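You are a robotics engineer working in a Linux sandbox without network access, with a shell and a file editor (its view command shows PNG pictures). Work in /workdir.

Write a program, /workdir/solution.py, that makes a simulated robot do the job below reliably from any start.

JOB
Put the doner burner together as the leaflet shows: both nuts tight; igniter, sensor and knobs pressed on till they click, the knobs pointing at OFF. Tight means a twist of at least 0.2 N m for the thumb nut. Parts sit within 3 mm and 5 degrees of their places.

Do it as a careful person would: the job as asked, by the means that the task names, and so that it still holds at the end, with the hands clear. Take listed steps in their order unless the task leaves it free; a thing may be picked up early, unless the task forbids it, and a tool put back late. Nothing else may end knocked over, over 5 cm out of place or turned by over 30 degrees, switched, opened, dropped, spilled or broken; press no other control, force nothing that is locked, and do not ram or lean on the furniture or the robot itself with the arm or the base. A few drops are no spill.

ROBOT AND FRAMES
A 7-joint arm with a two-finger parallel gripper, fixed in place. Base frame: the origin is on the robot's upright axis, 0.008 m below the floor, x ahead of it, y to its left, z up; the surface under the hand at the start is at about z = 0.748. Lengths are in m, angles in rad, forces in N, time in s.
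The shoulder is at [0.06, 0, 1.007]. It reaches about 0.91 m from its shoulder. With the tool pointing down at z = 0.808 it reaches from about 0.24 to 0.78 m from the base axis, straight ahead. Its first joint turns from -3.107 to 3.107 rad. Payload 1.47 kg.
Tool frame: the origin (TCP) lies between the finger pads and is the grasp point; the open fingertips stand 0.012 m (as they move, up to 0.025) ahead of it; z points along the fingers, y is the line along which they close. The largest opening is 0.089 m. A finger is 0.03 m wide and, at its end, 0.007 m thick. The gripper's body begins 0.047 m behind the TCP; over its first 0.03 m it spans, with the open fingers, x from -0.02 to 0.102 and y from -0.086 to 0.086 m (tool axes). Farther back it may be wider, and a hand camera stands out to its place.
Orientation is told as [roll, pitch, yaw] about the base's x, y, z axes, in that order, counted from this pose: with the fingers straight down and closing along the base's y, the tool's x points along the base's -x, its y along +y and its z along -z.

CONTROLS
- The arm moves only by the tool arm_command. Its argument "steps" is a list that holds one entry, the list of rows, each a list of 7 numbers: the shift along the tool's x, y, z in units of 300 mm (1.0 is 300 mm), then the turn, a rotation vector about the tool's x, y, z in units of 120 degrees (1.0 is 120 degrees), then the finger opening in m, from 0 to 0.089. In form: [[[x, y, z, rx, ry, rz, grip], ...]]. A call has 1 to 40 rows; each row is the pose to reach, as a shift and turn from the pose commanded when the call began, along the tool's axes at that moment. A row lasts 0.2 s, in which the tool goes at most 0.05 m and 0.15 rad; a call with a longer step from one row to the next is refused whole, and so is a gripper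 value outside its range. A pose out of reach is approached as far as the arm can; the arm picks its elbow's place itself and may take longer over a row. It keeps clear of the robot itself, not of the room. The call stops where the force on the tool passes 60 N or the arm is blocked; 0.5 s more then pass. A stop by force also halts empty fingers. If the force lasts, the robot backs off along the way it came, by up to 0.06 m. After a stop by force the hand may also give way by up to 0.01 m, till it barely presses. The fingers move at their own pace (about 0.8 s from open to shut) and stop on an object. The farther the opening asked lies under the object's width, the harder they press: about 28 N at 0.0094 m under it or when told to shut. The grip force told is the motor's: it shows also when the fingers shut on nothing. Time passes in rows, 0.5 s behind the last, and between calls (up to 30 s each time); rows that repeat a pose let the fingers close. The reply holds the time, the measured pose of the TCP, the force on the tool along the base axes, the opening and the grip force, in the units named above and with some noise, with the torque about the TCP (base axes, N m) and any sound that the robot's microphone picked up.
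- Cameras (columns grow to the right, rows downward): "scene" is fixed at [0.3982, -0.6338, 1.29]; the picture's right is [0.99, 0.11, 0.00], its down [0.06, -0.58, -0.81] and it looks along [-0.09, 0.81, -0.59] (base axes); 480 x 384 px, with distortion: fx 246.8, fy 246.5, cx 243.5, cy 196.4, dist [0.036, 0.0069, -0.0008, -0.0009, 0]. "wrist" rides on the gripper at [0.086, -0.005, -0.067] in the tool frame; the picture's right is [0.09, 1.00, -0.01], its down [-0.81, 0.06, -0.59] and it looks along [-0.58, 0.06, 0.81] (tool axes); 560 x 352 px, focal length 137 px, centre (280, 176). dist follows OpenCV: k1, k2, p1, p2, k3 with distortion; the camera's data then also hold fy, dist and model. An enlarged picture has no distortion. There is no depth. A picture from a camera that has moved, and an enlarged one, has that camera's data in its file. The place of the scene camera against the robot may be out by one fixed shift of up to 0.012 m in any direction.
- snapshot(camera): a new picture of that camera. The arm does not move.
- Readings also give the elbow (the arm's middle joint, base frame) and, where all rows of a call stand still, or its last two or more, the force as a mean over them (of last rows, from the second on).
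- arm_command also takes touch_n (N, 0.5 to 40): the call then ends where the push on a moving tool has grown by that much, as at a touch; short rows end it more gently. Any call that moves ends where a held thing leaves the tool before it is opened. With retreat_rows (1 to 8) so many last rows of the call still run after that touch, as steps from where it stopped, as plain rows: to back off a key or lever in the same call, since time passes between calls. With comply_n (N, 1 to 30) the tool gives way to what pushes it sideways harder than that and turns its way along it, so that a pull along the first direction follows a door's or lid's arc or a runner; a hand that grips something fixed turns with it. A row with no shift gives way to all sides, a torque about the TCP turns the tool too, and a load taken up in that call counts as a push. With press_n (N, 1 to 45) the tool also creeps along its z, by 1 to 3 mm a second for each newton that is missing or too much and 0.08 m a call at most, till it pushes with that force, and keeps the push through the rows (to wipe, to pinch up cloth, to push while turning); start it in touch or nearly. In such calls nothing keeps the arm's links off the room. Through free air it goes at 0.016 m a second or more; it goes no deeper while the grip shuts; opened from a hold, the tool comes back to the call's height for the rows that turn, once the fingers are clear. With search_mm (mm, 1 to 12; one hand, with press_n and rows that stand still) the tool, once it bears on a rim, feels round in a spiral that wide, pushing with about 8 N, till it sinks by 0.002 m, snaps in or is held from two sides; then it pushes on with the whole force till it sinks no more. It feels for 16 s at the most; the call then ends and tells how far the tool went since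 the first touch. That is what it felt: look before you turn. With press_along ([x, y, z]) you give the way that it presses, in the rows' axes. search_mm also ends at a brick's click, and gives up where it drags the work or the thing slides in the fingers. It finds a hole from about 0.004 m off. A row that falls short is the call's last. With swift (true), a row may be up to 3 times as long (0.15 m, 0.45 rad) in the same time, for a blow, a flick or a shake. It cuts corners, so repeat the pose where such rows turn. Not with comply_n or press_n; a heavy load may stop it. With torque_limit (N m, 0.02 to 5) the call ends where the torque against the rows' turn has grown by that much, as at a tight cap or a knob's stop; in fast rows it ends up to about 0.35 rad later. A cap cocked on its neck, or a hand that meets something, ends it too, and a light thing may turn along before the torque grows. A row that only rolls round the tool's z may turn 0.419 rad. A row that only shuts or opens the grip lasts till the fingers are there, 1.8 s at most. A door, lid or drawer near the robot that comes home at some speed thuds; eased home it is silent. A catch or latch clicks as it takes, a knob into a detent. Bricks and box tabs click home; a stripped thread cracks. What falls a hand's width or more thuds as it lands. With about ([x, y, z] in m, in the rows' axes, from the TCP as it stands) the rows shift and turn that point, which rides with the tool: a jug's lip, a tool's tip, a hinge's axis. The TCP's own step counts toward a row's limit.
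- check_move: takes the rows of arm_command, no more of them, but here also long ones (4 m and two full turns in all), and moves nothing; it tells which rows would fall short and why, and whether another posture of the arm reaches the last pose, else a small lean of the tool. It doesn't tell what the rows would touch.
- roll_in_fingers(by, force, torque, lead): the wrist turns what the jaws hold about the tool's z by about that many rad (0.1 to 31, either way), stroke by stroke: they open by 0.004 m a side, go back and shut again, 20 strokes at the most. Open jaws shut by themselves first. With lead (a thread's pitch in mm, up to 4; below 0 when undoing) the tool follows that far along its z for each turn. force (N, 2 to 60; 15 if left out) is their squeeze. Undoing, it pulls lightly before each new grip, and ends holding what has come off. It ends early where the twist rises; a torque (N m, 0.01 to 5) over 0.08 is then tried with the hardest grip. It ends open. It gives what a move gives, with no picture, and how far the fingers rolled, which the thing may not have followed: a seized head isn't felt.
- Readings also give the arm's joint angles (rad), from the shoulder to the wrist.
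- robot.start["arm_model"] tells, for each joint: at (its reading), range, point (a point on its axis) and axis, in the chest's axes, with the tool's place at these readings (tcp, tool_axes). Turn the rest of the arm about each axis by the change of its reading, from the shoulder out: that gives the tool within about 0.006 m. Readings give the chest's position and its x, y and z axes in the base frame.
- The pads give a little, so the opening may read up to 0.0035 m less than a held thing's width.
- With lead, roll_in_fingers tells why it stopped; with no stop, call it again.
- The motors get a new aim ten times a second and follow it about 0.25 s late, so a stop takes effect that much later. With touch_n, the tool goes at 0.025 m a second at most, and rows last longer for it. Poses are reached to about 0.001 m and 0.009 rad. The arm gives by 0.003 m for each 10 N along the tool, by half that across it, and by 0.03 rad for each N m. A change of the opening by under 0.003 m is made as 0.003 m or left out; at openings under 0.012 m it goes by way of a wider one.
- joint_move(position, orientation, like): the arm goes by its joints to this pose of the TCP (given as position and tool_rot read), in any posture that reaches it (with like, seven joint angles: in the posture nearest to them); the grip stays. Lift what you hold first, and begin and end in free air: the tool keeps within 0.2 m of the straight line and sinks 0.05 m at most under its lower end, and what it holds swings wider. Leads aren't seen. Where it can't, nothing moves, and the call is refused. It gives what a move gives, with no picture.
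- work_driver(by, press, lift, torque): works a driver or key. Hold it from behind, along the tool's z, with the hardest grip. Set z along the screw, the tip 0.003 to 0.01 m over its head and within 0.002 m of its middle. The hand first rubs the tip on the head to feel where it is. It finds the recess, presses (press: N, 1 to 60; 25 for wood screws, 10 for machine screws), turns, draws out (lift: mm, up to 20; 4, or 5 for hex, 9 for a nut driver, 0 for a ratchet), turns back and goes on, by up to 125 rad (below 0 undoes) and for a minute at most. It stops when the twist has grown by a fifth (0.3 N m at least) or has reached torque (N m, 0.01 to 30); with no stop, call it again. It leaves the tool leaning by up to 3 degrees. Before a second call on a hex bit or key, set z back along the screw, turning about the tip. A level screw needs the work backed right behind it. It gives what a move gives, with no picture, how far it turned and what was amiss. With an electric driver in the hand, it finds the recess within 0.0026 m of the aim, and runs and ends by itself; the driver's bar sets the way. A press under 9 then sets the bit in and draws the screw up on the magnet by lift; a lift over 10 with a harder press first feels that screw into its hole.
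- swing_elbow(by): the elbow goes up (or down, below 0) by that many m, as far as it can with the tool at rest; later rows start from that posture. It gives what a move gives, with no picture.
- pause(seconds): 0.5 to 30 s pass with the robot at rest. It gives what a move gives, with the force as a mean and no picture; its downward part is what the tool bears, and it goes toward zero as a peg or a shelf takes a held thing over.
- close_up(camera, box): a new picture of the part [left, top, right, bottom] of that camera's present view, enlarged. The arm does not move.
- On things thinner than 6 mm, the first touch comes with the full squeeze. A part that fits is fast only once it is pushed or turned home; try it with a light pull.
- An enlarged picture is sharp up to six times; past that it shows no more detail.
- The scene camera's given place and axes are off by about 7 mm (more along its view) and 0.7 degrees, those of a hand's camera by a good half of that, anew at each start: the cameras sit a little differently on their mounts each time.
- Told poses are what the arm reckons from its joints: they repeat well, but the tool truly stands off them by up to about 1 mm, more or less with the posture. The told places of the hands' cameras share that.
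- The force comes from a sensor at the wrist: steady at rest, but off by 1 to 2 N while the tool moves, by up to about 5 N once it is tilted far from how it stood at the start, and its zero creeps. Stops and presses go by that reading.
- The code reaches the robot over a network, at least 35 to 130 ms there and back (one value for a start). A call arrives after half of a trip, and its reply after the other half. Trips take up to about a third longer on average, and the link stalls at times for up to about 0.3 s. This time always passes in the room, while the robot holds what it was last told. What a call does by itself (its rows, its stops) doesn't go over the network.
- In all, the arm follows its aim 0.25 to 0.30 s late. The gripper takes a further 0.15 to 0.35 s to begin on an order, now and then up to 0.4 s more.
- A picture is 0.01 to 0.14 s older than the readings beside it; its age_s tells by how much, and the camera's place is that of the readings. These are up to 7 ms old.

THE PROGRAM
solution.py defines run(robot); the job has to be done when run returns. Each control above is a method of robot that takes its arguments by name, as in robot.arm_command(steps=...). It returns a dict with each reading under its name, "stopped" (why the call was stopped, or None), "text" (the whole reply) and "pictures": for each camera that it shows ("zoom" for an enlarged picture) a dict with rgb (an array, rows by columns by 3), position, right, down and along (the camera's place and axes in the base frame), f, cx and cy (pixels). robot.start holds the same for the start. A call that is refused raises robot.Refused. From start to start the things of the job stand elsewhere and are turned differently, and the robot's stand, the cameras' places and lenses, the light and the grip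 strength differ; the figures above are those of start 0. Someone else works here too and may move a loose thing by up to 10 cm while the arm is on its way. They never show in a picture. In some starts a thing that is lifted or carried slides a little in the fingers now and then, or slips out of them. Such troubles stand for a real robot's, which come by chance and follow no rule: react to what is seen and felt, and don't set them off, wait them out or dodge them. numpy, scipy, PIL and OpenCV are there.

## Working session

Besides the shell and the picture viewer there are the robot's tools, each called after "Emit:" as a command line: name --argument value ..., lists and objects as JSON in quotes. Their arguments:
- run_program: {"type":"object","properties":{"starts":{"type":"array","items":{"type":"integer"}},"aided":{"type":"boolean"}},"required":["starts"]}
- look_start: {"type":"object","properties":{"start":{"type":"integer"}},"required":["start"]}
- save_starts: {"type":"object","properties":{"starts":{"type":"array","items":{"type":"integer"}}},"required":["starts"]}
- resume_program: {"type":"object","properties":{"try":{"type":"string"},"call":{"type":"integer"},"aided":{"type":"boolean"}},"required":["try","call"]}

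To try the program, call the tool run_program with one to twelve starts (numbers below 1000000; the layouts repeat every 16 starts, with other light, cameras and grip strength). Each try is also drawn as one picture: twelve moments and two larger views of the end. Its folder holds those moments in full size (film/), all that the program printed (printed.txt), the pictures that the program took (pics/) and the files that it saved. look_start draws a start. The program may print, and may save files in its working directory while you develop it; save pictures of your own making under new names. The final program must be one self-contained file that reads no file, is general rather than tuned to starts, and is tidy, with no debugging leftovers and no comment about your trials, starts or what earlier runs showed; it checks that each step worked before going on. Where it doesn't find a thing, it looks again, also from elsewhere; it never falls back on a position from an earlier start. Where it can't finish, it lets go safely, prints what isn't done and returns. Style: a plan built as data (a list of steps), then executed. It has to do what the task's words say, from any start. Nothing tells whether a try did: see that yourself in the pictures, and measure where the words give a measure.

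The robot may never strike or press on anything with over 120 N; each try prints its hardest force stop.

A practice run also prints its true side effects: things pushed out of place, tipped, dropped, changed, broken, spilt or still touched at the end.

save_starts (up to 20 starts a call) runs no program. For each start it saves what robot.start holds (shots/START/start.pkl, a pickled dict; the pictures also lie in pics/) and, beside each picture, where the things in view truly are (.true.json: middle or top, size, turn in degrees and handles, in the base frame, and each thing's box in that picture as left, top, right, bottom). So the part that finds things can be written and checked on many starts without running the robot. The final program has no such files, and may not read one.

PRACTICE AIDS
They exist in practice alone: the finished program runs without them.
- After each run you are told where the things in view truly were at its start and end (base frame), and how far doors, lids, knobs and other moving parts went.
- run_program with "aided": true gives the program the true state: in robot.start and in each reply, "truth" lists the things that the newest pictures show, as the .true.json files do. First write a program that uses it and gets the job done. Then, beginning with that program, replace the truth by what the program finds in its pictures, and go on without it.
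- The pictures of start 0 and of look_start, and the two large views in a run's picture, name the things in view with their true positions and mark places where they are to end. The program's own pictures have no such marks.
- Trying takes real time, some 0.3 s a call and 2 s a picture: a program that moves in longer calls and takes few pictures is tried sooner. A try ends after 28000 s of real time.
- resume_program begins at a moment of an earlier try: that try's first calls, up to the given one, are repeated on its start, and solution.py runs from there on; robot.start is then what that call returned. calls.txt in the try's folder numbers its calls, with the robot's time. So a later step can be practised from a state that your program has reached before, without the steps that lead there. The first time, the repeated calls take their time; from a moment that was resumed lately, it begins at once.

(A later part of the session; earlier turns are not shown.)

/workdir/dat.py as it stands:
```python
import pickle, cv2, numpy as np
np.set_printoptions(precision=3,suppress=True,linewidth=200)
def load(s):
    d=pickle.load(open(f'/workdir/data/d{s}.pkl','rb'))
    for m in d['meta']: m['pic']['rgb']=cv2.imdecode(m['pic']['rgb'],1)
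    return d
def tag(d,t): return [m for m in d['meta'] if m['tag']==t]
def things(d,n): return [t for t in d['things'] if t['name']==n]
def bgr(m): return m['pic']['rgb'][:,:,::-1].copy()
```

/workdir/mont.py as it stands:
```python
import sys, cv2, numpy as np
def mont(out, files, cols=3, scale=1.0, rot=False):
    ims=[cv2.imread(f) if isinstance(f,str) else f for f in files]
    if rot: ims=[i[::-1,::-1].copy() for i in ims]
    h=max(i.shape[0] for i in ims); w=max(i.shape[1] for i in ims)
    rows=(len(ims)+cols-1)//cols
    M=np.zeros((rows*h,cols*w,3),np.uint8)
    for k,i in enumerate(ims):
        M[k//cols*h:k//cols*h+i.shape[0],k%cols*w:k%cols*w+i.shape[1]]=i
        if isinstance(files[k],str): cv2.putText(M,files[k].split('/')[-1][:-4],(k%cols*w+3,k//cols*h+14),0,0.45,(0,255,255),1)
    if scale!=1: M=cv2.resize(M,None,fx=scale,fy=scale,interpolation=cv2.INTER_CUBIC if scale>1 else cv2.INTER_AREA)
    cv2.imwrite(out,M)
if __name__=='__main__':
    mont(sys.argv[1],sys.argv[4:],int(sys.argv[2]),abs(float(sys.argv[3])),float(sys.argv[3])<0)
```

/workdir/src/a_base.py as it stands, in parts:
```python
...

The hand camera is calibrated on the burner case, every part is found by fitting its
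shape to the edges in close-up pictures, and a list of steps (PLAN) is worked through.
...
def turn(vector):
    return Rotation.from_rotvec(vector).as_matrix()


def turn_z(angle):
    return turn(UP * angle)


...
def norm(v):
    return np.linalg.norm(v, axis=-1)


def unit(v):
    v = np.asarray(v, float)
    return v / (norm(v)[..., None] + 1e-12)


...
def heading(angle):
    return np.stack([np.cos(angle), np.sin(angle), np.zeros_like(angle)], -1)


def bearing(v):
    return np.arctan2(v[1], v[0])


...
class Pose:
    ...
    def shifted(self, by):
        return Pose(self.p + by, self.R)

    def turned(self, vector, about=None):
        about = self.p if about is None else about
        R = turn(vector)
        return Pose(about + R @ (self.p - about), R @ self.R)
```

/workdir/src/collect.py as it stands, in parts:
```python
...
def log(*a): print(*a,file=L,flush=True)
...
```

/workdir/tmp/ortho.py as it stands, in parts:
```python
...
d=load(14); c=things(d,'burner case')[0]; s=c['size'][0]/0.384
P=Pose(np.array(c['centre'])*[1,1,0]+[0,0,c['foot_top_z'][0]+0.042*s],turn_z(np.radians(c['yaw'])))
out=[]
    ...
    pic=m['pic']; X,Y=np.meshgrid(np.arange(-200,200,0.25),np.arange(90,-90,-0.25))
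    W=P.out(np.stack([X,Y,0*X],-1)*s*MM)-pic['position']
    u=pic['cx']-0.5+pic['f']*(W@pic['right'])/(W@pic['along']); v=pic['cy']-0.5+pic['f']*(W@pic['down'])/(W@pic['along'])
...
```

View /workdir/tmp/m.png

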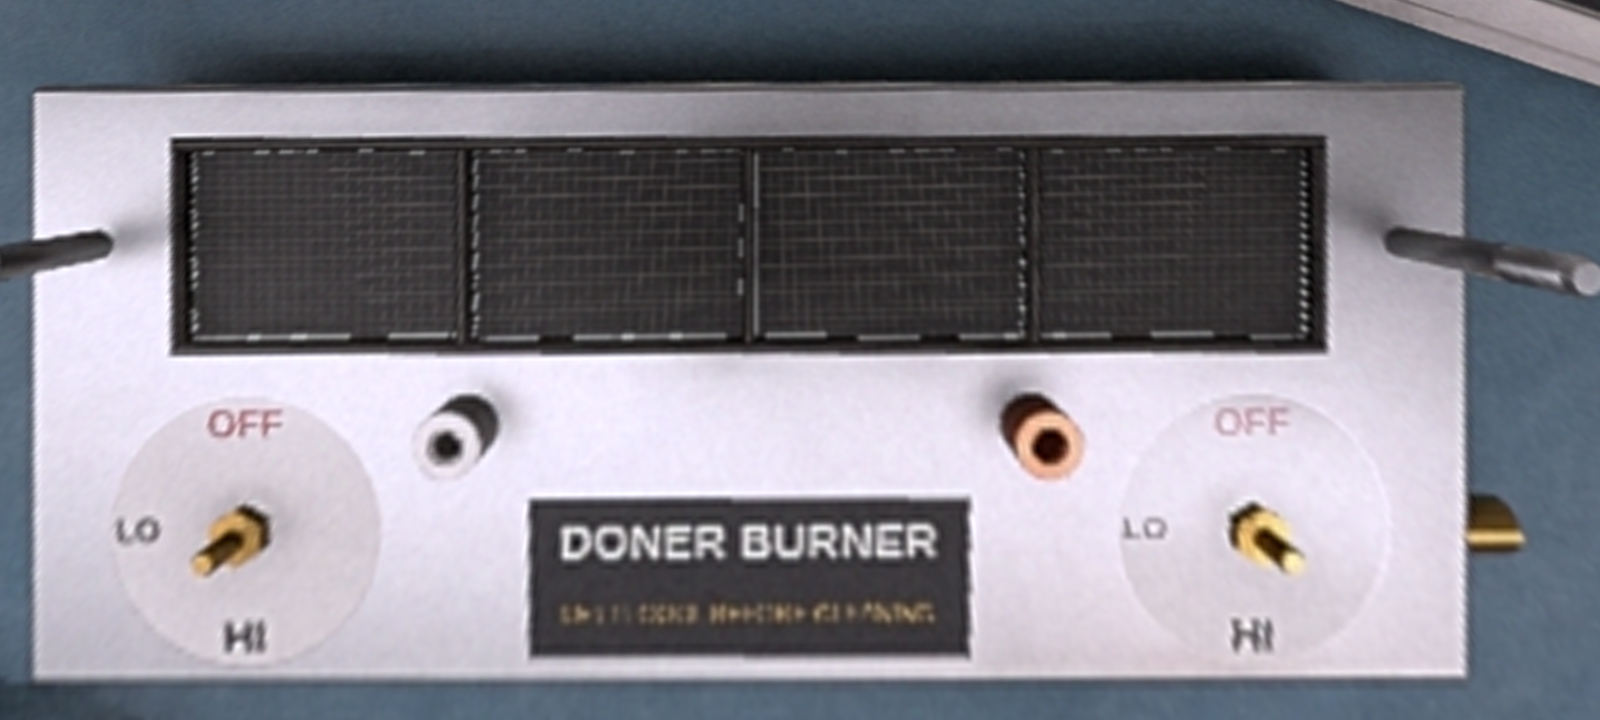

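```bash
cd /workdir && cat > src/b_solids.py <<'EOF'


# ---------------------------------------------------------------- solids and their edges
# An edge sample is a row: point (3), tangent (3), sign. Seen from outside, sign +1 means
# that the side to the left of the tangent is the brighter one, -1 the darker, 0 either.

def line_samples(a, b, step, sign=0):
    a, b = np.asarray(a, float), np.asarray(b, float)
    n = max(1, int(norm(b - a) / step))
    points = a + np.outer((np.arange(n) + 0.5) / n, b - a)
    return np.column_stack([points, np.tile(unit(b - a), (n, 1)), np.full(n, sign)])


def ring_samples(x, y, z, r, step, sign=0):
    n = max(12, int(2 * np.pi * r / step))
    out = heading(np.arange(n) * 2 * np.pi / n)
    return np.column_stack([out * r + [x, y, z], np.cross(UP, out), np.full(n, sign)])


def rect_samples(x0, x1, y0, y1, z, step, sign=0):
    corners = [(x0, y0, z), (x1, y0, z), (x1, y1, z), (x0, y1, z)]
    return np.vstack([line_samples(corners[i - 1], corners[i], step, sign) for i in range(4)])


def slab(start, way, low, high):
    way = np.where(np.abs(way) < 1e-9, 1e-9, way)
    a, b = (low - start) / way, (high - start) / way
    return np.minimum(a, b), np.maximum(a, b)


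class Box:
    def __init__(self, x0, x1, y0, y1, z0, z1, edges="top bottom sides"):
        self.low, self.high = np.array([x0, y0, z0], float), np.array([x1, y1, z1], float)
        self.edges = edges

    def fixed_edges(self, step):
        (x0, y0, z0), (x1, y1, z1) = self.low, self.high
        found = [rect_samples(x0, x1, y0, y1, z, step)
                 for z, name in ((z1, "top"), (z0, "bottom")) if name in self.edges]
        if "sides" in self.edges:
            found += [line_samples((x, y, z0), (x, y, z1), step) for x in (x0, x1) for y in (y0, y1)]
        return found

    def contour(self, eye, step):
        return []

    def crossing(self, start, way, margin):
        near, far = slab(start, way, self.low - margin, self.high + margin)
        return near.max(-1), far.min(-1)

    def distance(self, points):
        outside = np.maximum(self.low - points, points - self.high)
        return norm(np.maximum(outside, 0)) + np.minimum(outside.max(-1), 0)

    def surface(self, step):
        axes = [np.linspace(a, b, int((b - a) / step) + 2) for a, b in zip(self.low, self.high)]
        points = np.stack(np.meshgrid(*axes), -1).reshape(-1, 3)
        return points[self.distance(points) > -1e-6]


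class Cylinder:
    def __init__(self, r, z0, z1, x=0.0, y=0.0, edges="top bottom sides"):
        self.r, self.z0, self.z1, self.xy, self.edges = r, z0, z1, np.array([x, y], float), edges

    def fixed_edges(self, step):
        return [ring_samples(*self.xy, z, self.r, step)
                for z, name in ((self.z1, "top"), (self.z0, "bottom")) if name in self.edges]

    def contour(self, eye, step):
        to_eye = eye[:2] - self.xy
        if "sides" not in self.edges or norm(to_eye) < 1.5 * self.r:
            return []
        half = np.arccos(self.r / norm(to_eye))
        feet = [self.xy + self.r * heading(bearing(to_eye) + side * half)[:2] for side in (-1, 1)]
        return [line_samples((*foot, self.z0), (*foot, self.z1), step) for foot in feet]

    def crossing(self, start, way, margin):
        near, far = slab(start[..., 2], way[..., 2], self.z0 - margin, self.z1 + margin)
        offset, flat = start[..., :2] - self.xy, way[..., :2]
        a, b = (flat ** 2).sum(-1) + 1e-12, (offset * flat).sum(-1)
        square = b * b - a * ((offset ** 2).sum(-1) - (self.r + margin) ** 2)
        root = np.sign(square) * np.sqrt(np.abs(square))
        return np.maximum(near, (-b - root) / a), np.minimum(far, (-b + root) / a)

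    def distance(self, points):
        outside = np.stack([norm(points[..., :2] - self.xy) - self.r,
                            np.maximum(self.z0 - points[..., 2], points[..., 2] - self.z1)], -1)
        return norm(np.maximum(outside, 0)) + np.minimum(outside.max(-1), 0)

    def surface(self, step):
        levels = np.linspace(self.z0, self.z1, int((self.z1 - self.z0) / step) + 2)
        rings = [(z, self.r) for z in levels] + [(z, self.r / 2) for z in (self.z0, self.z1)]
        return np.vstack([ring_samples(*self.xy, z, r, step)[:, :3] for z, r in rings])


class Shape:
    """A union of solids, with marks (printed edges and holes) on it."""

    def __init__(self, solids, marks=(), step=1.5, grain=4.0):
        self.solids, self.step = solids, step
        fixed = [e for solid in solids for e in solid.fixed_edges(step)] + list(marks)
        self.fixed = np.vstack(fixed + [np.zeros((0, 7))])
        self.cloud = np.vstack([solid.surface(grain) for solid in solids])
        self.middle = (self.cloud.min(0) + self.cloud.max(0)) / 2
        self.radius = norm(self.cloud - self.middle).max()

    def hides(self, points, eye, margin):
        hidden = np.zeros(points.shape[:-1], bool)
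        for solid in self.solids:
            near, far = solid.crossing(points, eye - points, margin)
            hidden |= (far > near) & (far > 0) & (near < 1)
        return hidden

    def visible_edges(self, eye):
        samples = np.vstack([self.fixed] + [e for s in self.solids for e in s.contour(eye, self.step)])
        return samples[~self.hides(samples[:, :3], eye, -0.15)]

    def distance(self, points):
        return np.min([solid.distance(points) for solid in self.solids], 0)


@dataclass(frozen=True, eq=False)
class Body:
    """A shape of a given size at a pose."""
    kind: str
    shape: Shape
    pose: Pose
    scale: float = 1.0

    def out(self, points):
        return self.pose.out(np.asarray(points, float) * (self.scale * MM))

    def into(self, points):
        return self.pose.into(points) / (self.scale * MM)

    def at(self, pose):
        return replace(self, pose=pose)

    def distance(self, points):
        return self.shape.distance(self.into(points)) * self.scale * MM

    def hides(self, points, eye, margin=1.0):
        return self.shape.hides(self.into(points), self.into(eye), margin)

    @property
    def middle(self):
        return self.out(self.shape.middle)

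    @property
    def radius(self):
        return self.shape.radius * self.scale * MM

    @property
    def cloud(self):
        return self.out(self.shape.cloud)

    @property
    def axis(self):
        return self.pose.R[:, 2]
EOF
cat > src/d_vision.py <<'EOF'


# ---------------------------------------------------------------- pictures and shape fitting

class View:
    """A picture with its camera; mount corrects the camera's told pose."""

    def __init__(self, picture, mount=Pose(), blockers=()):
        self.rgb = np.asarray(picture["rgb"], np.float32)
        self.height, self.width = self.rgb.shape[:2]
        self.f, self.centre = picture["f"], np.array([picture["cx"], picture["cy"]]) - 0.5
        axes = np.column_stack([picture["right"], picture["down"], picture["along"]])
        self.told = Pose(np.array(picture["position"], float), Rotation.from_matrix(axes).as_matrix())
        self.pose = self.told * mount
        self.blockers = list(blockers)
        self.layers = {}

    def project(self, points, pose=None):
        q = (pose or self.pose).into(points)
        return self.centre + self.f * q[..., :2] / np.maximum(q[..., 2:], 1e-4)

    def onto_level(self, pixels, z):
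        flat = (np.asarray(pixels, float) - self.centre) / self.f
        rays = np.concatenate([flat, np.ones_like(flat[..., :1])], -1) @ self.pose.R.T
        return self.pose.p + rays * (z - self.pose.p[2]) / np.minimum(rays[..., 2:], -1e-3)

    def holds(self, pixels, border=1):
        return ((pixels >= border) & (pixels <= [self.width - 1 - border, self.height - 1 - border])).all(-1)

    def sees(self, points, others=()):
        seen = self.holds(self.project(points), 2)
        for body in [*self.blockers, *others]:
            seen &= ~body.hides(points, self.pose.p)
        return seen

    def pixel_size(self, points):
        return np.maximum(self.pose.into(points)[..., 2], 0.02) / self.f

    def layer(self, blur):
        """Brightness and two colour differences, compressed so that dark edges count too."""
        blur = 0.7 * 1.5 ** max(0, round(np.log(max(blur, 0.1) / 0.7) / np.log(1.5)))
        if blur not in self.layers:
            mix = np.array([[0.33, 0.34, 0.33], [1.0, 0.0, -1.0], [0.6, -1.2, 0.6]], np.float32)
            self.layers[blur] = cv2.GaussianBlur(np.log(self.rgb + 40) @ mix.T, (0, 0), blur)
        return self.layers[blur], blur


def sample(image, pixels):
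    """Bilinear look-up at pixels of any array shape (..., 2)."""
    flat = pixels.reshape(-1, 2).astype(np.float32)
    padded = np.vstack([flat, np.zeros((-len(flat) % 512 or 512, 2), np.float32)]).reshape(-1, 512, 2)
    values = cv2.remap(image, padded, None, cv2.INTER_LINEAR, borderMode=cv2.BORDER_REPLICATE)
    return values.reshape(-1, *image.shape[2:])[:len(flat)].reshape(*pixels.shape[:-1], *image.shape[2:])


@dataclass
class Edges:
    """The visible edge samples of a body in one view, and where the picture shows them."""
    local: np.ndarray
    pixels: np.ndarray
    normals: np.ndarray
    signs: np.ndarray
    sizes: np.ndarray
    found: np.ndarray = None
    weights: np.ndarray = None


def expected_edges(view, body, others=()):
    samples = body.shape.visible_edges(body.into(view.pose.p))
    samples = samples[view.sees(body.out(samples[:, :3]), others)]
    points = body.out(samples[:, :3])
    pixels = view.project(points)
    along = unit(view.project(body.out(samples[:, :3] + 0.1 * samples[:, 3:6])) - pixels)
    normals = np.column_stack([along[:, 1], -along[:, 0]])
    return Edges(samples[:, :3], pixels, normals, samples[:, 6], view.pixel_size(points))


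def edge_strength(step, signs):
    """How clearly a colour step is an edge of the wanted sign, from 0 to 1."""
    size = norm(step) * (step[..., 0] * signs >= 0)
    return size ** 2 / (size ** 2 + 0.05 ** 2), size


def find_edges(view, body, window, others=()):
    """Looks up to window (m) to either side of each expected edge sample."""
    edges = expected_edges(view, body, others)
    if len(edges.local) == 0:
        return replace(edges, found=edges.pixels, weights=np.zeros(0))
    reach = np.maximum(window / edges.sizes, 1.5)
    image, blur = view.layer(np.median(reach) / 8)
    grid = np.linspace(-1.0, 1.0, 25)
    normals = edges.normals[:, None]
    spots = edges.pixels[:, None] + (reach[:, None] * grid)[..., None] * normals
    gap = (0.5 + 0.8 * blur) * normals
    clear, size = edge_strength(sample(image, spots + gap) - sample(image, spots - gap), edges.signs[:, None])
    left, middle, right = size[:, :-2], size[:, 1:-1], size[:, 2:]
    merit = ((middle >= left) & (middle > right)) * np.sqrt(middle) * np.exp(-grid[1:-1] ** 2)
    rows, best = np.arange(len(merit)), merit.argmax(1)
    a, b, c = left[rows, best], middle[rows, best], right[rows, best]
    offset = grid[best + 1] + np.clip((c - a) / (2 * (2 * b - a - c) + 1e-9), -0.5, 0.5) * (grid[1] - grid[0])
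    edges.found = edges.pixels + (offset * reach)[:, None] * edges.normals
    edges.weights = clear[rows, best + 1] * (merit[rows, best] > 0) * view.holds(edges.found)
    return edges


def edge_errors(view, body, edges, camera=None):
    moved = view.project(body.out(edges.local), camera) - edges.found
    return (moved * edges.normals).sum(1) * edges.sizes


def robust_solve(errors_of, x, weights, tolerance, spread, rounds=4):
    """Gauss-Newton with Cauchy weights; spread is how far each unknown may be from zero."""
    errors = errors_of(x)
    jacobian = np.column_stack([(errors_of(x + d) - errors) / 1e-5 for d in 1e-5 * np.eye(len(x))])
    prior = 1 / np.maximum(spread, 1e-9) ** 2
    move = np.zeros(len(x))
    for _ in range(rounds):
        w = weights / (1 + ((errors + jacobian @ move) / tolerance) ** 2) / (3 * tolerance) ** 2
        move = -np.linalg.solve((jacobian.T * w) @ jacobian + np.diag(prior),
                                jacobian.T @ (w * errors) + prior * x)
    return x + move


def displaced(body, x, axes=np.eye(3)):
    """The body shifted by x[:3], turned about its middle by x[3:6] and grown by x[6]."""
    pose = body.pose.turned(axes @ x[3:6], body.middle).shifted(axes @ x[:3])
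    return replace(body, pose=pose, scale=body.scale * (1 + x[6]))


def match(views, body, others=()):
    """The share of the body's expected edges that the views show where they should be."""
    hits = []
    for view in views:
        edges = find_edges(view, body, 0.8 * MM, others)
        tolerance = np.maximum(0.6 * MM, 1.0 * edges.sizes)
        hits.append(edges.weights * np.exp(-(edge_errors(view, body, edges) / tolerance) ** 2))
    hits = np.concatenate(hits)
    return hits.sum() / (len(hits) + 5)


def fit(views, body, spread, windows=(4, 2.5, 1.5, 1, 0.7), others=(), axes=np.eye(3)):
    """Moves the body onto its edges. Spread: freedom in shift (3), turn (3) and size."""
    x = np.zeros(7)
    for window in windows:
        found = [(v, find_edges(v, displaced(body, x, axes), window * MM, others)) for v in views]
        weights = np.concatenate([e.weights for _, e in found])
        tolerance = np.maximum(0.3 * window * MM, 0.4 * np.concatenate([e.sizes for _, e in found]))

        def errors_of(y):
            moved = displaced(body, y, axes)
            return np.concatenate([edge_errors(v, moved, e) for v, e in found])

        x = robust_solve(errors_of, x, weights, tolerance, np.asarray(spread, float))
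    return displaced(body, x, axes)
EOF
cat > lib.py <<'EOF'
"""offline helpers: exec source pieces, draw overlays"""
import sys, glob, time, json
from dat import *
from mont import mont
for _f in sorted(glob.glob('/workdir/src/[a-y]_*.py')): exec(compile(open(_f).read(),_f,'exec'))
def draw(view,bodies,others=(),k=2,crop=None,found=False):
    im=cv2.resize(np.clip(view.rgb,0,255).astype('u1')[:,:,::-1],None,fx=k,fy=k,interpolation=cv2.INTER_CUBIC).copy()
    for b in bodies:
        e=find_edges(view,b,0.8*MM,[o for o in others if o is not b])
        for p,w in zip(e.pixels,e.weights):
            x,y=np.round((p+0.5)*k-0.5).astype(int); im[y:y+1+(k>1),x:x+1+(k>1)]=(0,255,0) if w>0.4 else (0,0,255)
    if crop:
        c=((view.project(bodies[0].middle)+0.5)*k).astype(int); h=int(crop/view.pixel_size(bodies[0].middle)*k/2)
        im=cv2.getRectSubPix(im,(2*h,2*h),(float(c[0]),float(c[1])))
    return im
def sq(im,n): return cv2.resize(im,(n,n),interpolation=cv2.INTER_AREA if im.shape[0]>n else cv2.INTER_CUBIC)
EOF
cat > tmp/casefit.py <<'EOF'
import sys; sys.path.insert(0,'/workdir')
from lib import *
D=dict(L=180,W=75,H=42,fx=143.5,fy0=9,fy1=62,fh=5,sx=163,sy=35.5,sr=4,sh=47,dx=126,dy=-36,dr=33.5,lx=55,ly0=-68,ly1=-28,ox=70,oy=-7,orr=8,oh=14,hr=3.3,tr=3,th=18)
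def shape(D):
    g=type('o',(),D)
    so=[Box(-g.L,g.L,-g.W,g.W,-g.H,0,'top'),Box(-g.fx,g.fx,g.fy0,g.fy1,0,g.fh,'')]
    marks=[rect_samples(-g.lx,g.lx,g.ly0,g.ly1,0,2,-1)]+[rect_samples(-g.fx,g.fx,g.fy0,g.fy1,z,3,-1) for z in (0,g.fh)]
    for s in (-1,1):
        so+=[Cylinder(g.sr,0,g.sh,s*g.sx,g.sy),Cylinder(g.orr,0,g.oh,s*g.ox,g.oy),Cylinder(g.tr,6,g.th,s*g.dx,g.dy,'top sides')]
        marks+=[ring_samples(s*g.dx,g.dy,0,g.dr,3),ring_samples(s*g.ox,g.oy,g.oh-1,g.hr,1.5,-1)]
    return Shape(so,marks,2.0,50)
def calibrate(views,body,windows):
    x=np.zeros(13); sp=np.array([.05,.05,.05,0,0,.2,.1]+[.004]*3+[.01]*3)
    mo=lambda x:Pose(x[7:10],turn(x[10:]))
    for w in windows:
        for v in views: v.pose=v.told*mo(x)
        F=[(v,find_edges(v,displaced(body,x),w*MM)) for v in views]
        W=np.concatenate([e.weights for _,e in F]); tol=np.maximum(0.3*w*MM,0.4*np.concatenate([e.sizes for _,e in F]))
        f=lambda y:np.concatenate([edge_errors(v,displaced(body,y),e,v.told*mo(y)) for v,e in F])
        x=robust_solve(f,x,W,tol,sp)
    for v in views: v.pose=v.told*mo(x)
    return displaced(body,x),mo(x),x
res={}
for s in [0,1,2,3,4,6,8,9,13,14]:
    d=load(s); c=things(d,'burner case')[0]; sc=c['size'][0]/0.384
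    R=turn_z(np.radians(c['yaw']))
    P=Pose(np.array(c['centre'])*[1,1,0]+[0,0,c['foot_top_z'][0]+0.042*sc]-R[:,0]*0.012*sc,R)
    views=[View(m['pic']) for m in tag(d,'calib')+tag(d,'case2')]
    b,mo,x=calibrate(views,Body('case',shape(D),P,sc),(12,8,6,4,3,2,1.5,1,1))
    print(s,x*1000,'%.2f'%match(views,b)); res[s]=(b,views,mo)
pickle.dump({s:(r[2].p,r[2].R,r[0].pose.p,r[0].pose.R,r[0].scale) for s,r in res.items()},open('tmp/cal.pkl','wb'))
b,views,_=res[13]
mont('tmp/m.png',[draw(views[i],[b],k=1.7) for i in (0,1,7,9)],2)
EOF
python3 tmp/casefit.py
```

```text
0 [ -0.369   0.003  -0.113   0.     -0.      0.095 -12.334  -0.511  -2.708  -3.511  -1.907  -1.997   0.168] 0.62
1 [ 0.455 -0.706 -1.227 -0.     0.    -0.265 17.356 -4.217 -3.848 -4.741 -0.293 -3.459  9.14 ] 0.64
2 [  0.478   0.179   0.557  -0.      0.     -0.307 -19.328   4.146  -5.653   6.329  -5.555   1.744   2.787] 0.62
3 [ 0.273 -0.797  2.124 -0.    -0.     4.262 -9.793 -0.24  -1.098 -5.065 -4.682 -0.075  4.756] 0.61
4 [-0.654  0.031  0.042  0.    -0.     3.995 -7.894  1.221 -0.086  4.814 -3.643  3.6   -1.116] 0.57
6 [  0.25    1.57    2.3     0.     -0.      4.559 -13.289  -0.07    0.317  -1.03  -10.265  -1.364   0.771] 0.58
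8 [ 0.16   0.326  1.864 -0.    -0.    -3.532 -7.339 -1.151 -4.749  4.255 -6.086  2.624 -6.079] 0.57
9 [ 0.766  0.547  0.905  0.    -0.    -3.832 -6.735  0.57  -0.626 -6.03  -2.05   0.782  8.4  ] 0.58
13 [ -0.793   0.924   1.435  -0.      0.      3.903 -16.885   1.522  -3.482   4.275  -5.439  -0.293   2.412] 0.60
14 [  0.294  -0.365   2.433  -0.      0.      0.913 -13.895   1.784  -3.461  -3.485   2.424  -1.478   1.767] 0.61
```

View /workdir/tmp/m.png

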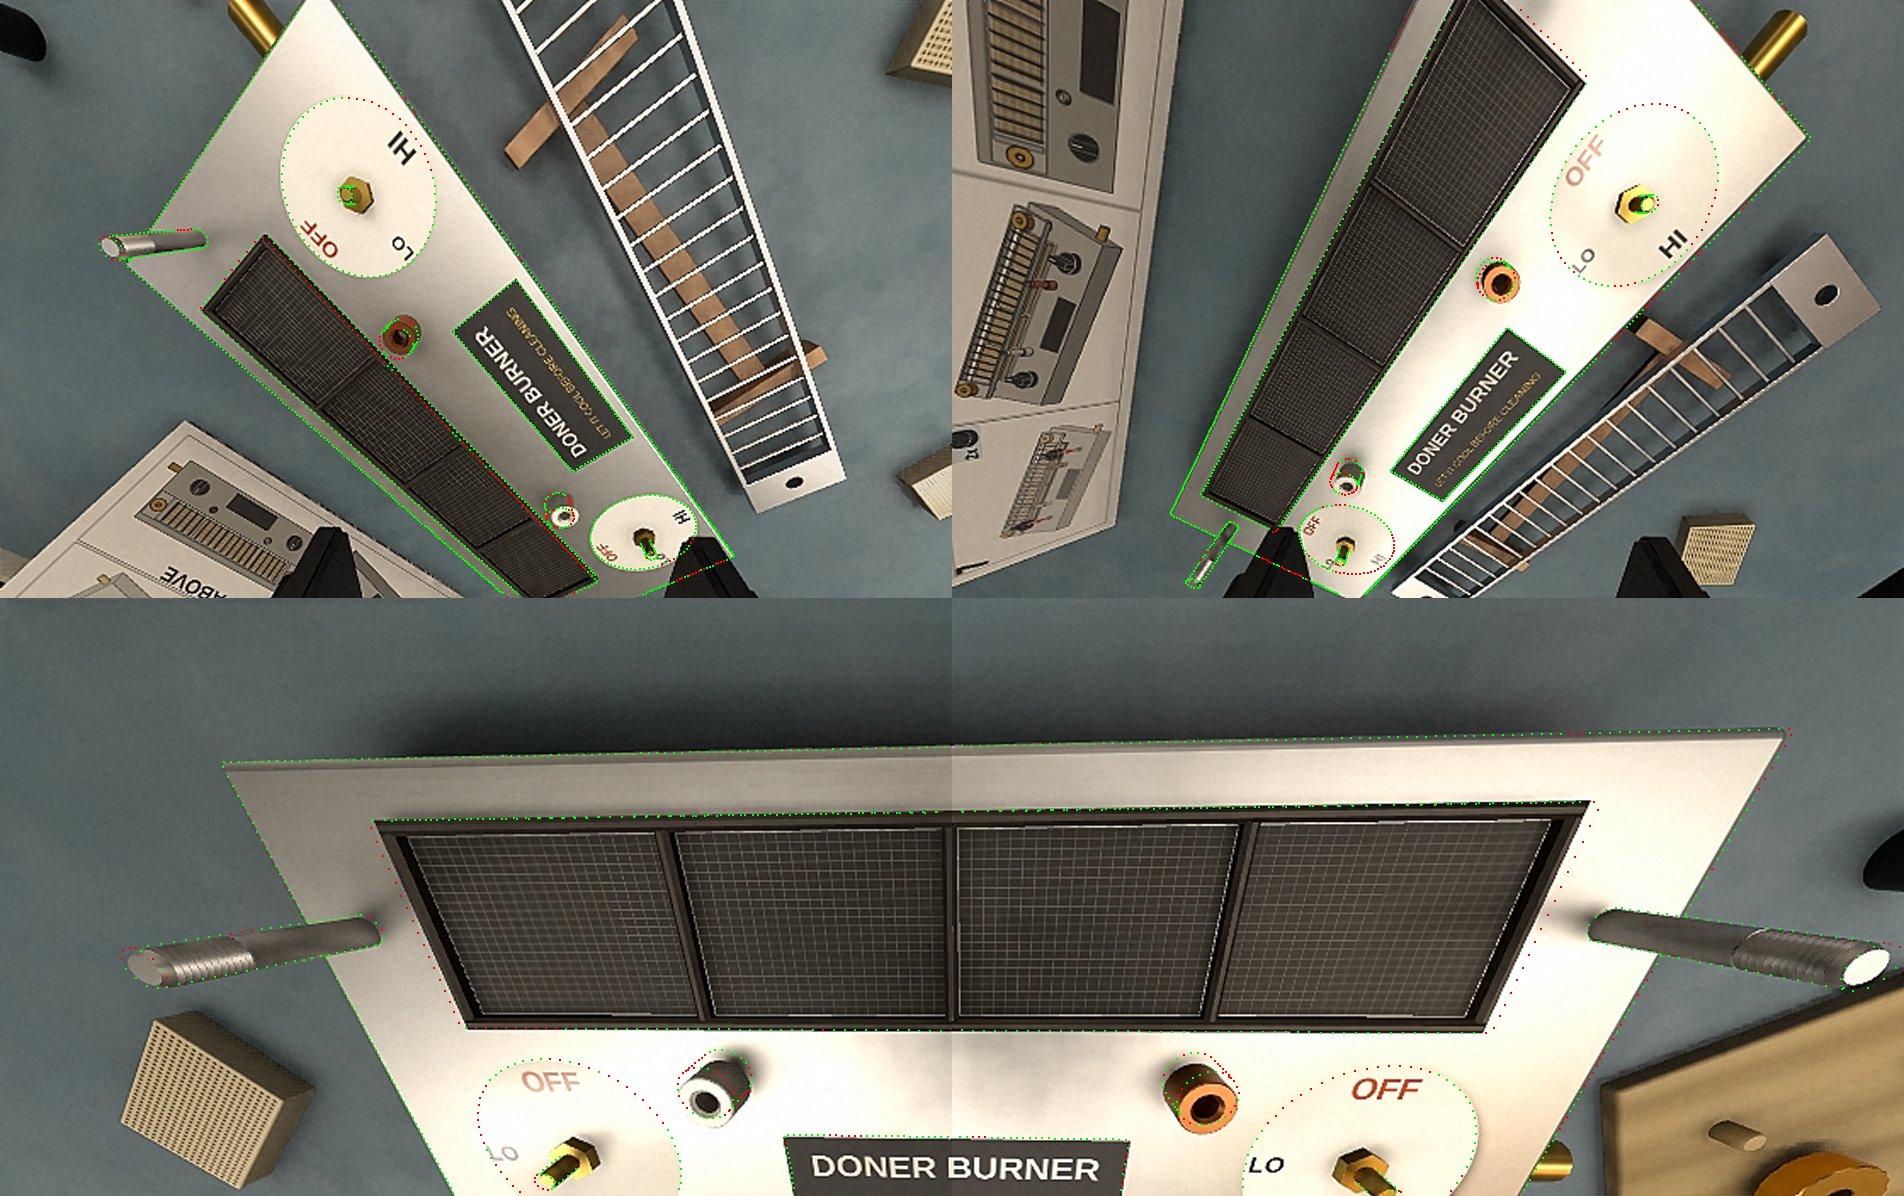

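```bash
cd /workdir && python3 - <<'EOF'
import re
s=open('src/d_vision.py').read()
s=s.replace('''"""Brightness and two colour differences, compressed so that dark edges count too."""''','''"""Brightness and two colour differences, blurred."""''')
s=s.replace("np.log(self.rgb + 40) @ mix.T","self.rgb @ mix.T")
s=s[:s.index('def edge_strength')]+'''def colour_step(image, spots, gap, signs):
    """The size of the colour step of the wanted sign across the spots: plain and as a contrast."""
    ahead, behind = sample(image, spots + gap), sample(image, spots - gap)
    step = ahead - behind
    size = np.sqrt(np.einsum("...i,...i", step, step)) * (step[..., 0] * signs >= 0)
    return size, size / (40 + (ahead[..., 0] + behind[..., 0]) / 2)


def clearness(contrast):
    return contrast ** 2 / (contrast ** 2 + 0.05 ** 2)


'''+s[s.index('def find_edges'):]
s=s.replace("clear, size = edge_strength(sample(image, spots + gap) - sample(image, spots - gap), edges.signs[:, None])","size, contrast = colour_step(image, spots, gap, edges.signs[:, None])")
s=s.replace("np.sqrt(middle) * np.exp","np.sqrt(contrast[:, 1:-1]) * np.exp")
s=s.replace("clear[rows, best + 1] *","clearness(contrast[rows, best + 1]) *")
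open('src/d_vision.py','w').write(s)
EOF
cat >> lib.py <<'EOF'
from scipy.spatial import cKDTree
def _all(shape,eye): return np.vstack([shape.fixed]+[e for s in shape.solids for e in s.contour(eye,shape.step)])[:,:3]
def dims_step(make,D,free,groups,window,spread):
    """groups: list of (views, body); one Gauss-Newton step of shape dims, eliminating each group's pose (spread: 7 or 13 with mount)"""
    base=make(D); pert=[make({**D,k:D[k]+1e-4}) for k in free]
    H=np.eye(len(free))*1e-2; g=np.zeros(len(free)); n=len(spread)
    for views,b in groups:
        b=replace(b,shape=base); Js=[];Es=[];Ws=[]
        for v in views:
            e=find_edges(v,b,window*MM)
            if len(e.local)==0: continue
            eye=b.into(v.pose.p); A=_all(base,eye); idx=cKDTree(A).query(e.local)[1]
            r=edge_errors(v,b,e); J=[]
            for sh in pert:
                B=_all(sh,eye)
                loc=B[idx] if len(B)==len(A) else e.local
                J.append((edge_errors(v,b,replace(e,local=loc))-r)/1e-4)
            for d in np.eye(13)[:n]*1e-6:
                J.append((edge_errors(v,displaced(b,d),e,v.pose*Pose(d[7:10],turn(d[10:])))-r)/1e-6)
            tol=np.maximum(0.3*window*MM,0.4*e.sizes)
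            Js.append(np.array(J).T);Es.append(r);Ws.append(e.weights/(1+(r/tol)**2)/(3*tol)**2)
        J=np.vstack(Js);r=np.concatenate(Es);w=np.concatenate(Ws)
        A=(J.T*w)@J; a=J.T@(w*r); m=len(free)
        C=A[m:,m:]+np.diag(1/np.maximum(spread,1e-9)**2)
        H+=A[:m,:m]-A[:m,m:]@np.linalg.solve(C,A[m:,:m]); g+=a[:m]-A[:m,m:]@np.linalg.solve(C,a[m:])
    st=-np.linalg.solve(H,g)
    return {**D,**{k:D[k]+1.3*s for k,s in zip(free,st)}}
def showD(D): print({k:round(float(v),2) for k,v in D.items()})
EOF
cat >> tmp/casefit.py <<'EOF'
D={k:v+0.013 for k,v in D.items()}; D.update(L=180,oy=-9,ox=69,fx=142.7,sx=162.2)
free=[k for k in D if k not in('L','H')]
for w in (3,3,2,2,2,1.5,1.5,1,1,1,1,1):
    D=dims_step(shape,D,free,[(r[1],r[0]) for r in res.values()],w,np.array([.05,.05,.05,0,0,.2,.1]+[.004]*3+[.01]*3))
    sh=shape(D)
    for s,(b,views,_) in res.items():
        b,mo,x=calibrate(views,replace(b,shape=sh),(8,5,3,2,1.5,1,1)); res[s]=(b,views,mo)
showD(D)
for s,(b,views,mo) in res.items():
    c=things(load(s),'burner case')[0]
    pv=[ (fit([v],b,[.05,.05,.05,0,0,.2,0],(2,1,1)).pose.p-b.pose.p)*1000 for v in views]
    print(s,'%.2f'%match(views,b),np.array(c['size'])/b.scale*1000,b.into(np.array(c['centre'])),(np.array(c['foot_top_z'])-b.pose.p[2])/b.scale*1000,mo.p*1000,np.abs(pv).max(0))
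pickle.dump({s:(r[2].p,r[2].R,r[0].pose.p,r[0].pose.R,r[0].scale) for s,r in res.items()},open('tmp/cal.pkl','wb'))
EOF
time python3 tmp/casefit.py | tail -11
```

```text
{'L': 180.0, 'W': 74.8, 'H': 42.01, 'fx': 142.98, 'fy0': 7.85, 'fy1': 61.66, 'fh': 3.56, 'sx': 163.49, 'sy': 34.74, 'sr': 3.81, 'sh': 45.71, 'dx': 126.54, 'dy': -36.92, 'dr': 33.89, 'lx': 55.38, 'ly0': -69.02, 'ly1': -29.31, 'ox': 70.71, 'oy': -10.73, 'orr': 7.9, 'oh': 14.21, 'hr': 3.31, 'tr': 2.59, 'th': 15.88}
0 0.78 [388.692 151.217  90.517] [11.983 -0.194  0.939] [-43.787  46.73 ] [-1.13  -2.349 -4.696] [0.185 0.309 0.391]
1 0.74 [390.039 152.765  91.009] [10.935  0.144 -0.365] [-45.87  45.14] [-5.386 -1.622 -0.982] [1.007 0.519 0.992]
2 0.76 [389.981 152.56   91.536] [12.753 -1.044  2.563] [-43.205  48.331] [ 3.755 -5.644  5.108] [0.245 0.366 1.059]
3 0.75 [388.163 151.846  90.504] [11.294 -0.821  1.045] [-45.212  46.298] [-0.024 -0.645 -5.453] [0.3   0.33  0.409]
4 0.76 [387.681 151.266  91.16 ] [12.199  0.078  1.447] [-43.633  47.528] [0.639 0.709 4.188] [0.319 0.654 0.57 ]
6 0.75 [387.789 151.828  90.903] [13.536 -1.277  0.431] [-45.021  45.882] [ 0.368  0.972 -2.244] [0.387 0.377 0.441]
8 0.73 [387.665 151.923  91.154] [12.44  -0.665  0.367] [-44.685  46.468] [-0.802 -4.478  4.394] [0.442 0.623 0.606]
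9 0.73 [387.608 151.584  90.544] [12.678 -1.129  0.958] [-43.805  46.739] [ 0.59  -0.39  -5.944] [0.321 0.732 0.646]
13 0.75 [388.282 151.765  90.665] [13.148 -0.128  0.937] [-44.396  47.255] [ 1.092 -3.314  2.47 ] [0.167 0.335 0.379]
14 0.75 [388.268 151.495  91.298] [11.703 -0.795  0.921] [-45.23   46.068] [ 1.686 -3.298 -4.424] [0.232 0.443 0.339]
real	1m12.548s
user	1m24.162s
sys	0m0.943s
```

```bash
cd /workdir && python3 - <<'EOF'
s=open('src/b_solids.py').read()
a=s.index('class Shape:'); b=s.index('@dataclass(frozen=True, eq=False)\nclass Body')
s=s[:a]+'''class Shape:
    """A union of solids with marks (prints, holes) on it. A dark shape shows no creases."""

    def __init__(self, solids, marks=(), step=1.5, grain=4.0, dark=False):
        self.solids, self.step, self.dark = solids, step, dark
        self.fixed = np.vstack([e for solid in solids for e in solid.fixed_edges(step)] + [np.zeros((0, 7))])
        self.marks = np.vstack([*marks, np.zeros((0, 7))])
        self.cloud = np.vstack([solid.surface(grain) for solid in solids])
        self.cloud = self.cloud[self.distance(self.cloud) > -0.1]
        self.middle = (self.cloud.min(0) + self.cloud.max(0)) / 2
        self.radius = norm(self.cloud - self.middle).max()

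    def hides(self, points, eye, margin):
        hidden = np.zeros(points.shape[:-1], bool)
        for solid in self.solids:
            near, far = solid.crossing(points, eye - points, margin)
            hidden |= (far > near) & (far > 0) & (near < 1)
        return hidden

    def visible_edges(self, eye):
        samples = np.vstack([self.fixed] + [e for s in self.solids for e in s.contour(eye, self.step)])
        if self.dark:
            left = 0.3 * unit(np.cross(eye - samples[:, :3], samples[:, 3:6]))
            covered = [self.hides(2 * (samples[:, :3] + side * left) - eye, eye, 0) for side in (-1, 1)]
            samples[:, 6] = covered[0].astype(float) - covered[1]
            samples = samples[samples[:, 6] != 0]
        samples = np.vstack([samples, self.marks])
        return samples[~self.hides(samples[:, :3], eye, -0.15)]

    def distance(self, points):
        return np.min([solid.distance(points) for solid in self.solids], 0)


'''+s[b:]
open('src/b_solids.py','w').write(s)
s=open('lib.py').read()
s=s.replace("np.vstack([shape.fixed]+","np.vstack([shape.fixed,shape.marks]+")
s+='''
def calib(s):
    c=pickle.load(open('/workdir/tmp/cal.pkl','rb'))[s]; return Pose(c[0],c[1])
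def true_body(kind,shape,t,sc):
    return Body(kind,shape,Pose(np.array([*t['centre'][:2],t['foot_top_z'][0]]),turn_z(np.radians(t['yaw']))),sc)
'''
open('lib.py','w').write(s)
EOF
cat > tmp/partfit.py <<'EOF'
import sys; sys.path.insert(0,'/workdir')
from lib import *
O=lambda D:type('o',(),D)
def tile(D): g=O(D); return Shape([Box(-g.a,g.a,-g.b,g.b,0,g.h)],step=2)
def spacer(D): g=O(D); return Shape([Cylinder(g.r,0,g.h)],[ring_samples(0,0,g.h,g.hr,1.5,-1)],1.2,dark=True)
def nut(D): g=O(D); return Shape([Cylinder(g.r,0,g.h)],[ring_samples(0,0,g.h,g.hr,0.8,-1)],1.3)
def knob(D): g=O(D); return Shape([Cylinder(g.r,0,g.h),Box(-g.a,g.a,-g.b,g.b,g.h-1,g.H)],[rect_samples(g.m0,g.m1,-g.mw,g.mw,g.Hm,0.8,1)],1.5,dark=True)
def probe(D): g=O(D); return Shape([Cylinder(g.pr,0,g.z0+1,edges='bottom sides'),Cylinder(g.r,g.z0,g.z1),Cylinder(g.er,g.z1+2,g.z2,edges='top sides')],step=1.0)
M={'burner tile':(tile,dict(a=32.3,b=22.3,h=12.9)),'spacer':(spacer,dict(r=9.01,h=22.01,hr=5.2)),'thumb nut':(nut,dict(r=13.6,h=14.01,hr=4.3)),
'gas knob':(knob,dict(r=19.01,h=10.01,a=17.6,b=5.6,H=27.4,Hm=28.01,m0=4.01,m1=16.1,mw=1.51)),
'spark igniter':(probe,dict(pr=3.01,z0=12.1,r=6.01,z1=38.2,er=1.3,z2=50.9)),'flame sensor':(probe,dict(pr=3.01,z0=12.1,r=6.01,z1=38.2,er=2.3,z2=49.9))}
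DS={s:load(s) for s in [0,2,3,4,6,8,9,13,14]}
out=[]
for n,(mk,D) in M.items():
    G=[]
    for s,d in DS.items():
        sc=things(d,'burner case')[0]['size'][0]/0.384
        for m in tag(d,n)[:2]:
            if m['of']['tilt']: continue
            G.append(([View(m['pic'],calib(s))],true_body(n,mk(D),m['of'],sc)))
    sp=np.array([.01,.01,0,0,0,0.2 if n in('burner tile','gas knob') else 0,0]); T=[b for _,b in G]
    for w in (2,2,1.5,1.5,1,1,0.7,0.7,0.5,0.5,0.5):
        G=[(v,fit(v,replace(b,shape=mk(D)),sp,(w*1.5,w))) for v,b in G]
        D=dims_step(mk,D,list(D),G,w,sp)
    print(n); showD(D)
    e=np.array([b.pose.p-t.pose.p for (v,b),t in zip(G,T)])*1000
    print(' err sd',e.std(0),'mean',e.mean(0),'match',np.array([match(v,b) for v,b in G]).round(2))
    out+=[sq(draw(v[0],[b],crop=2.1*b.radius),310) for v,b in G[1:8:2]]
mont('tmp/m.png',out,6)
EOF
time python3 tmp/partfit.py
```

```text
burner tile
{'a': 32.46, 'b': 22.43, 'h': 11.88}
 err sd [0.653 0.626 0.   ] mean [ 0.117  0.062 -0.   ] match [0.9  0.91 0.68 0.83 0.9  0.9  0.89 0.94 0.87 0.82 0.88 0.87 0.89 0.82 0.91 0.93 0.82 0.83]
spacer
{'r': 8.9, 'h': 21.59, 'hr': 5.3}
 err sd [0.561 0.746 0.   ] mean [ 0.109  0.04  -0.   ] match [0.93 0.86 0.89 0.88 0.92 0.92 0.92 0.91 0.91 0.89 0.91 0.92 0.92 0.9  0.92 0.93 0.92 0.86]
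thumb nut
{'r': 13.75, 'h': 10.38, 'hr': 4.5}
 err sd [2.153 1.697 0.   ] mean [ 0.013  0.167 -0.   ] match [0.84 0.85 0.83 0.83 0.83 0.88 0.85 0.83 0.85 0.85 0.82 0.82 0.8  0.83 0.87 0.86 0.86 0.78]
gas knob
{'r': 18.96, 'h': 11.44, 'a': 16.9, 'b': 4.53, 'H': 26.97, 'Hm': 28.91, 'm0': 4.24, 'm1': 17.17, 'mw': 1.34}
 err sd [0.441 0.596 0.   ] mean [ 0.025  0.284 -0.   ] match [0.52 0.58 0.48 0.42 0.5  0.55 0.55 0.46 0.53 0.57 0.5  0.53 0.52 0.56 0.55 0.54 0.52]
spark igniter
{'pr': 3.01, 'z0': 11.36, 'r': 6.0, 'z1': 35.64, 'er': 1.33, 'z2': 49.03}
 err sd [0.56  0.702 0.   ] mean [-0.593  0.508 -0.   ] match [0.82 0.78 0.81 0.81 0.82 0.68 0.8  0.76 0.83]
flame sensor
{'pr': 2.9, 'z0': 11.73, 'r': 5.97, 'z1': 35.85, 'er': 2.34, 'z2': 47.62}
 err sd [0.455 0.706 0.   ] mean [-0.498  0.313 -0.   ] match [0.85 0.87 0.87 0.86 0.89 0.86 0.86 0.88 0.89]
real	0m8.213s
user	0m8.058s
sys	0m0.348s
```

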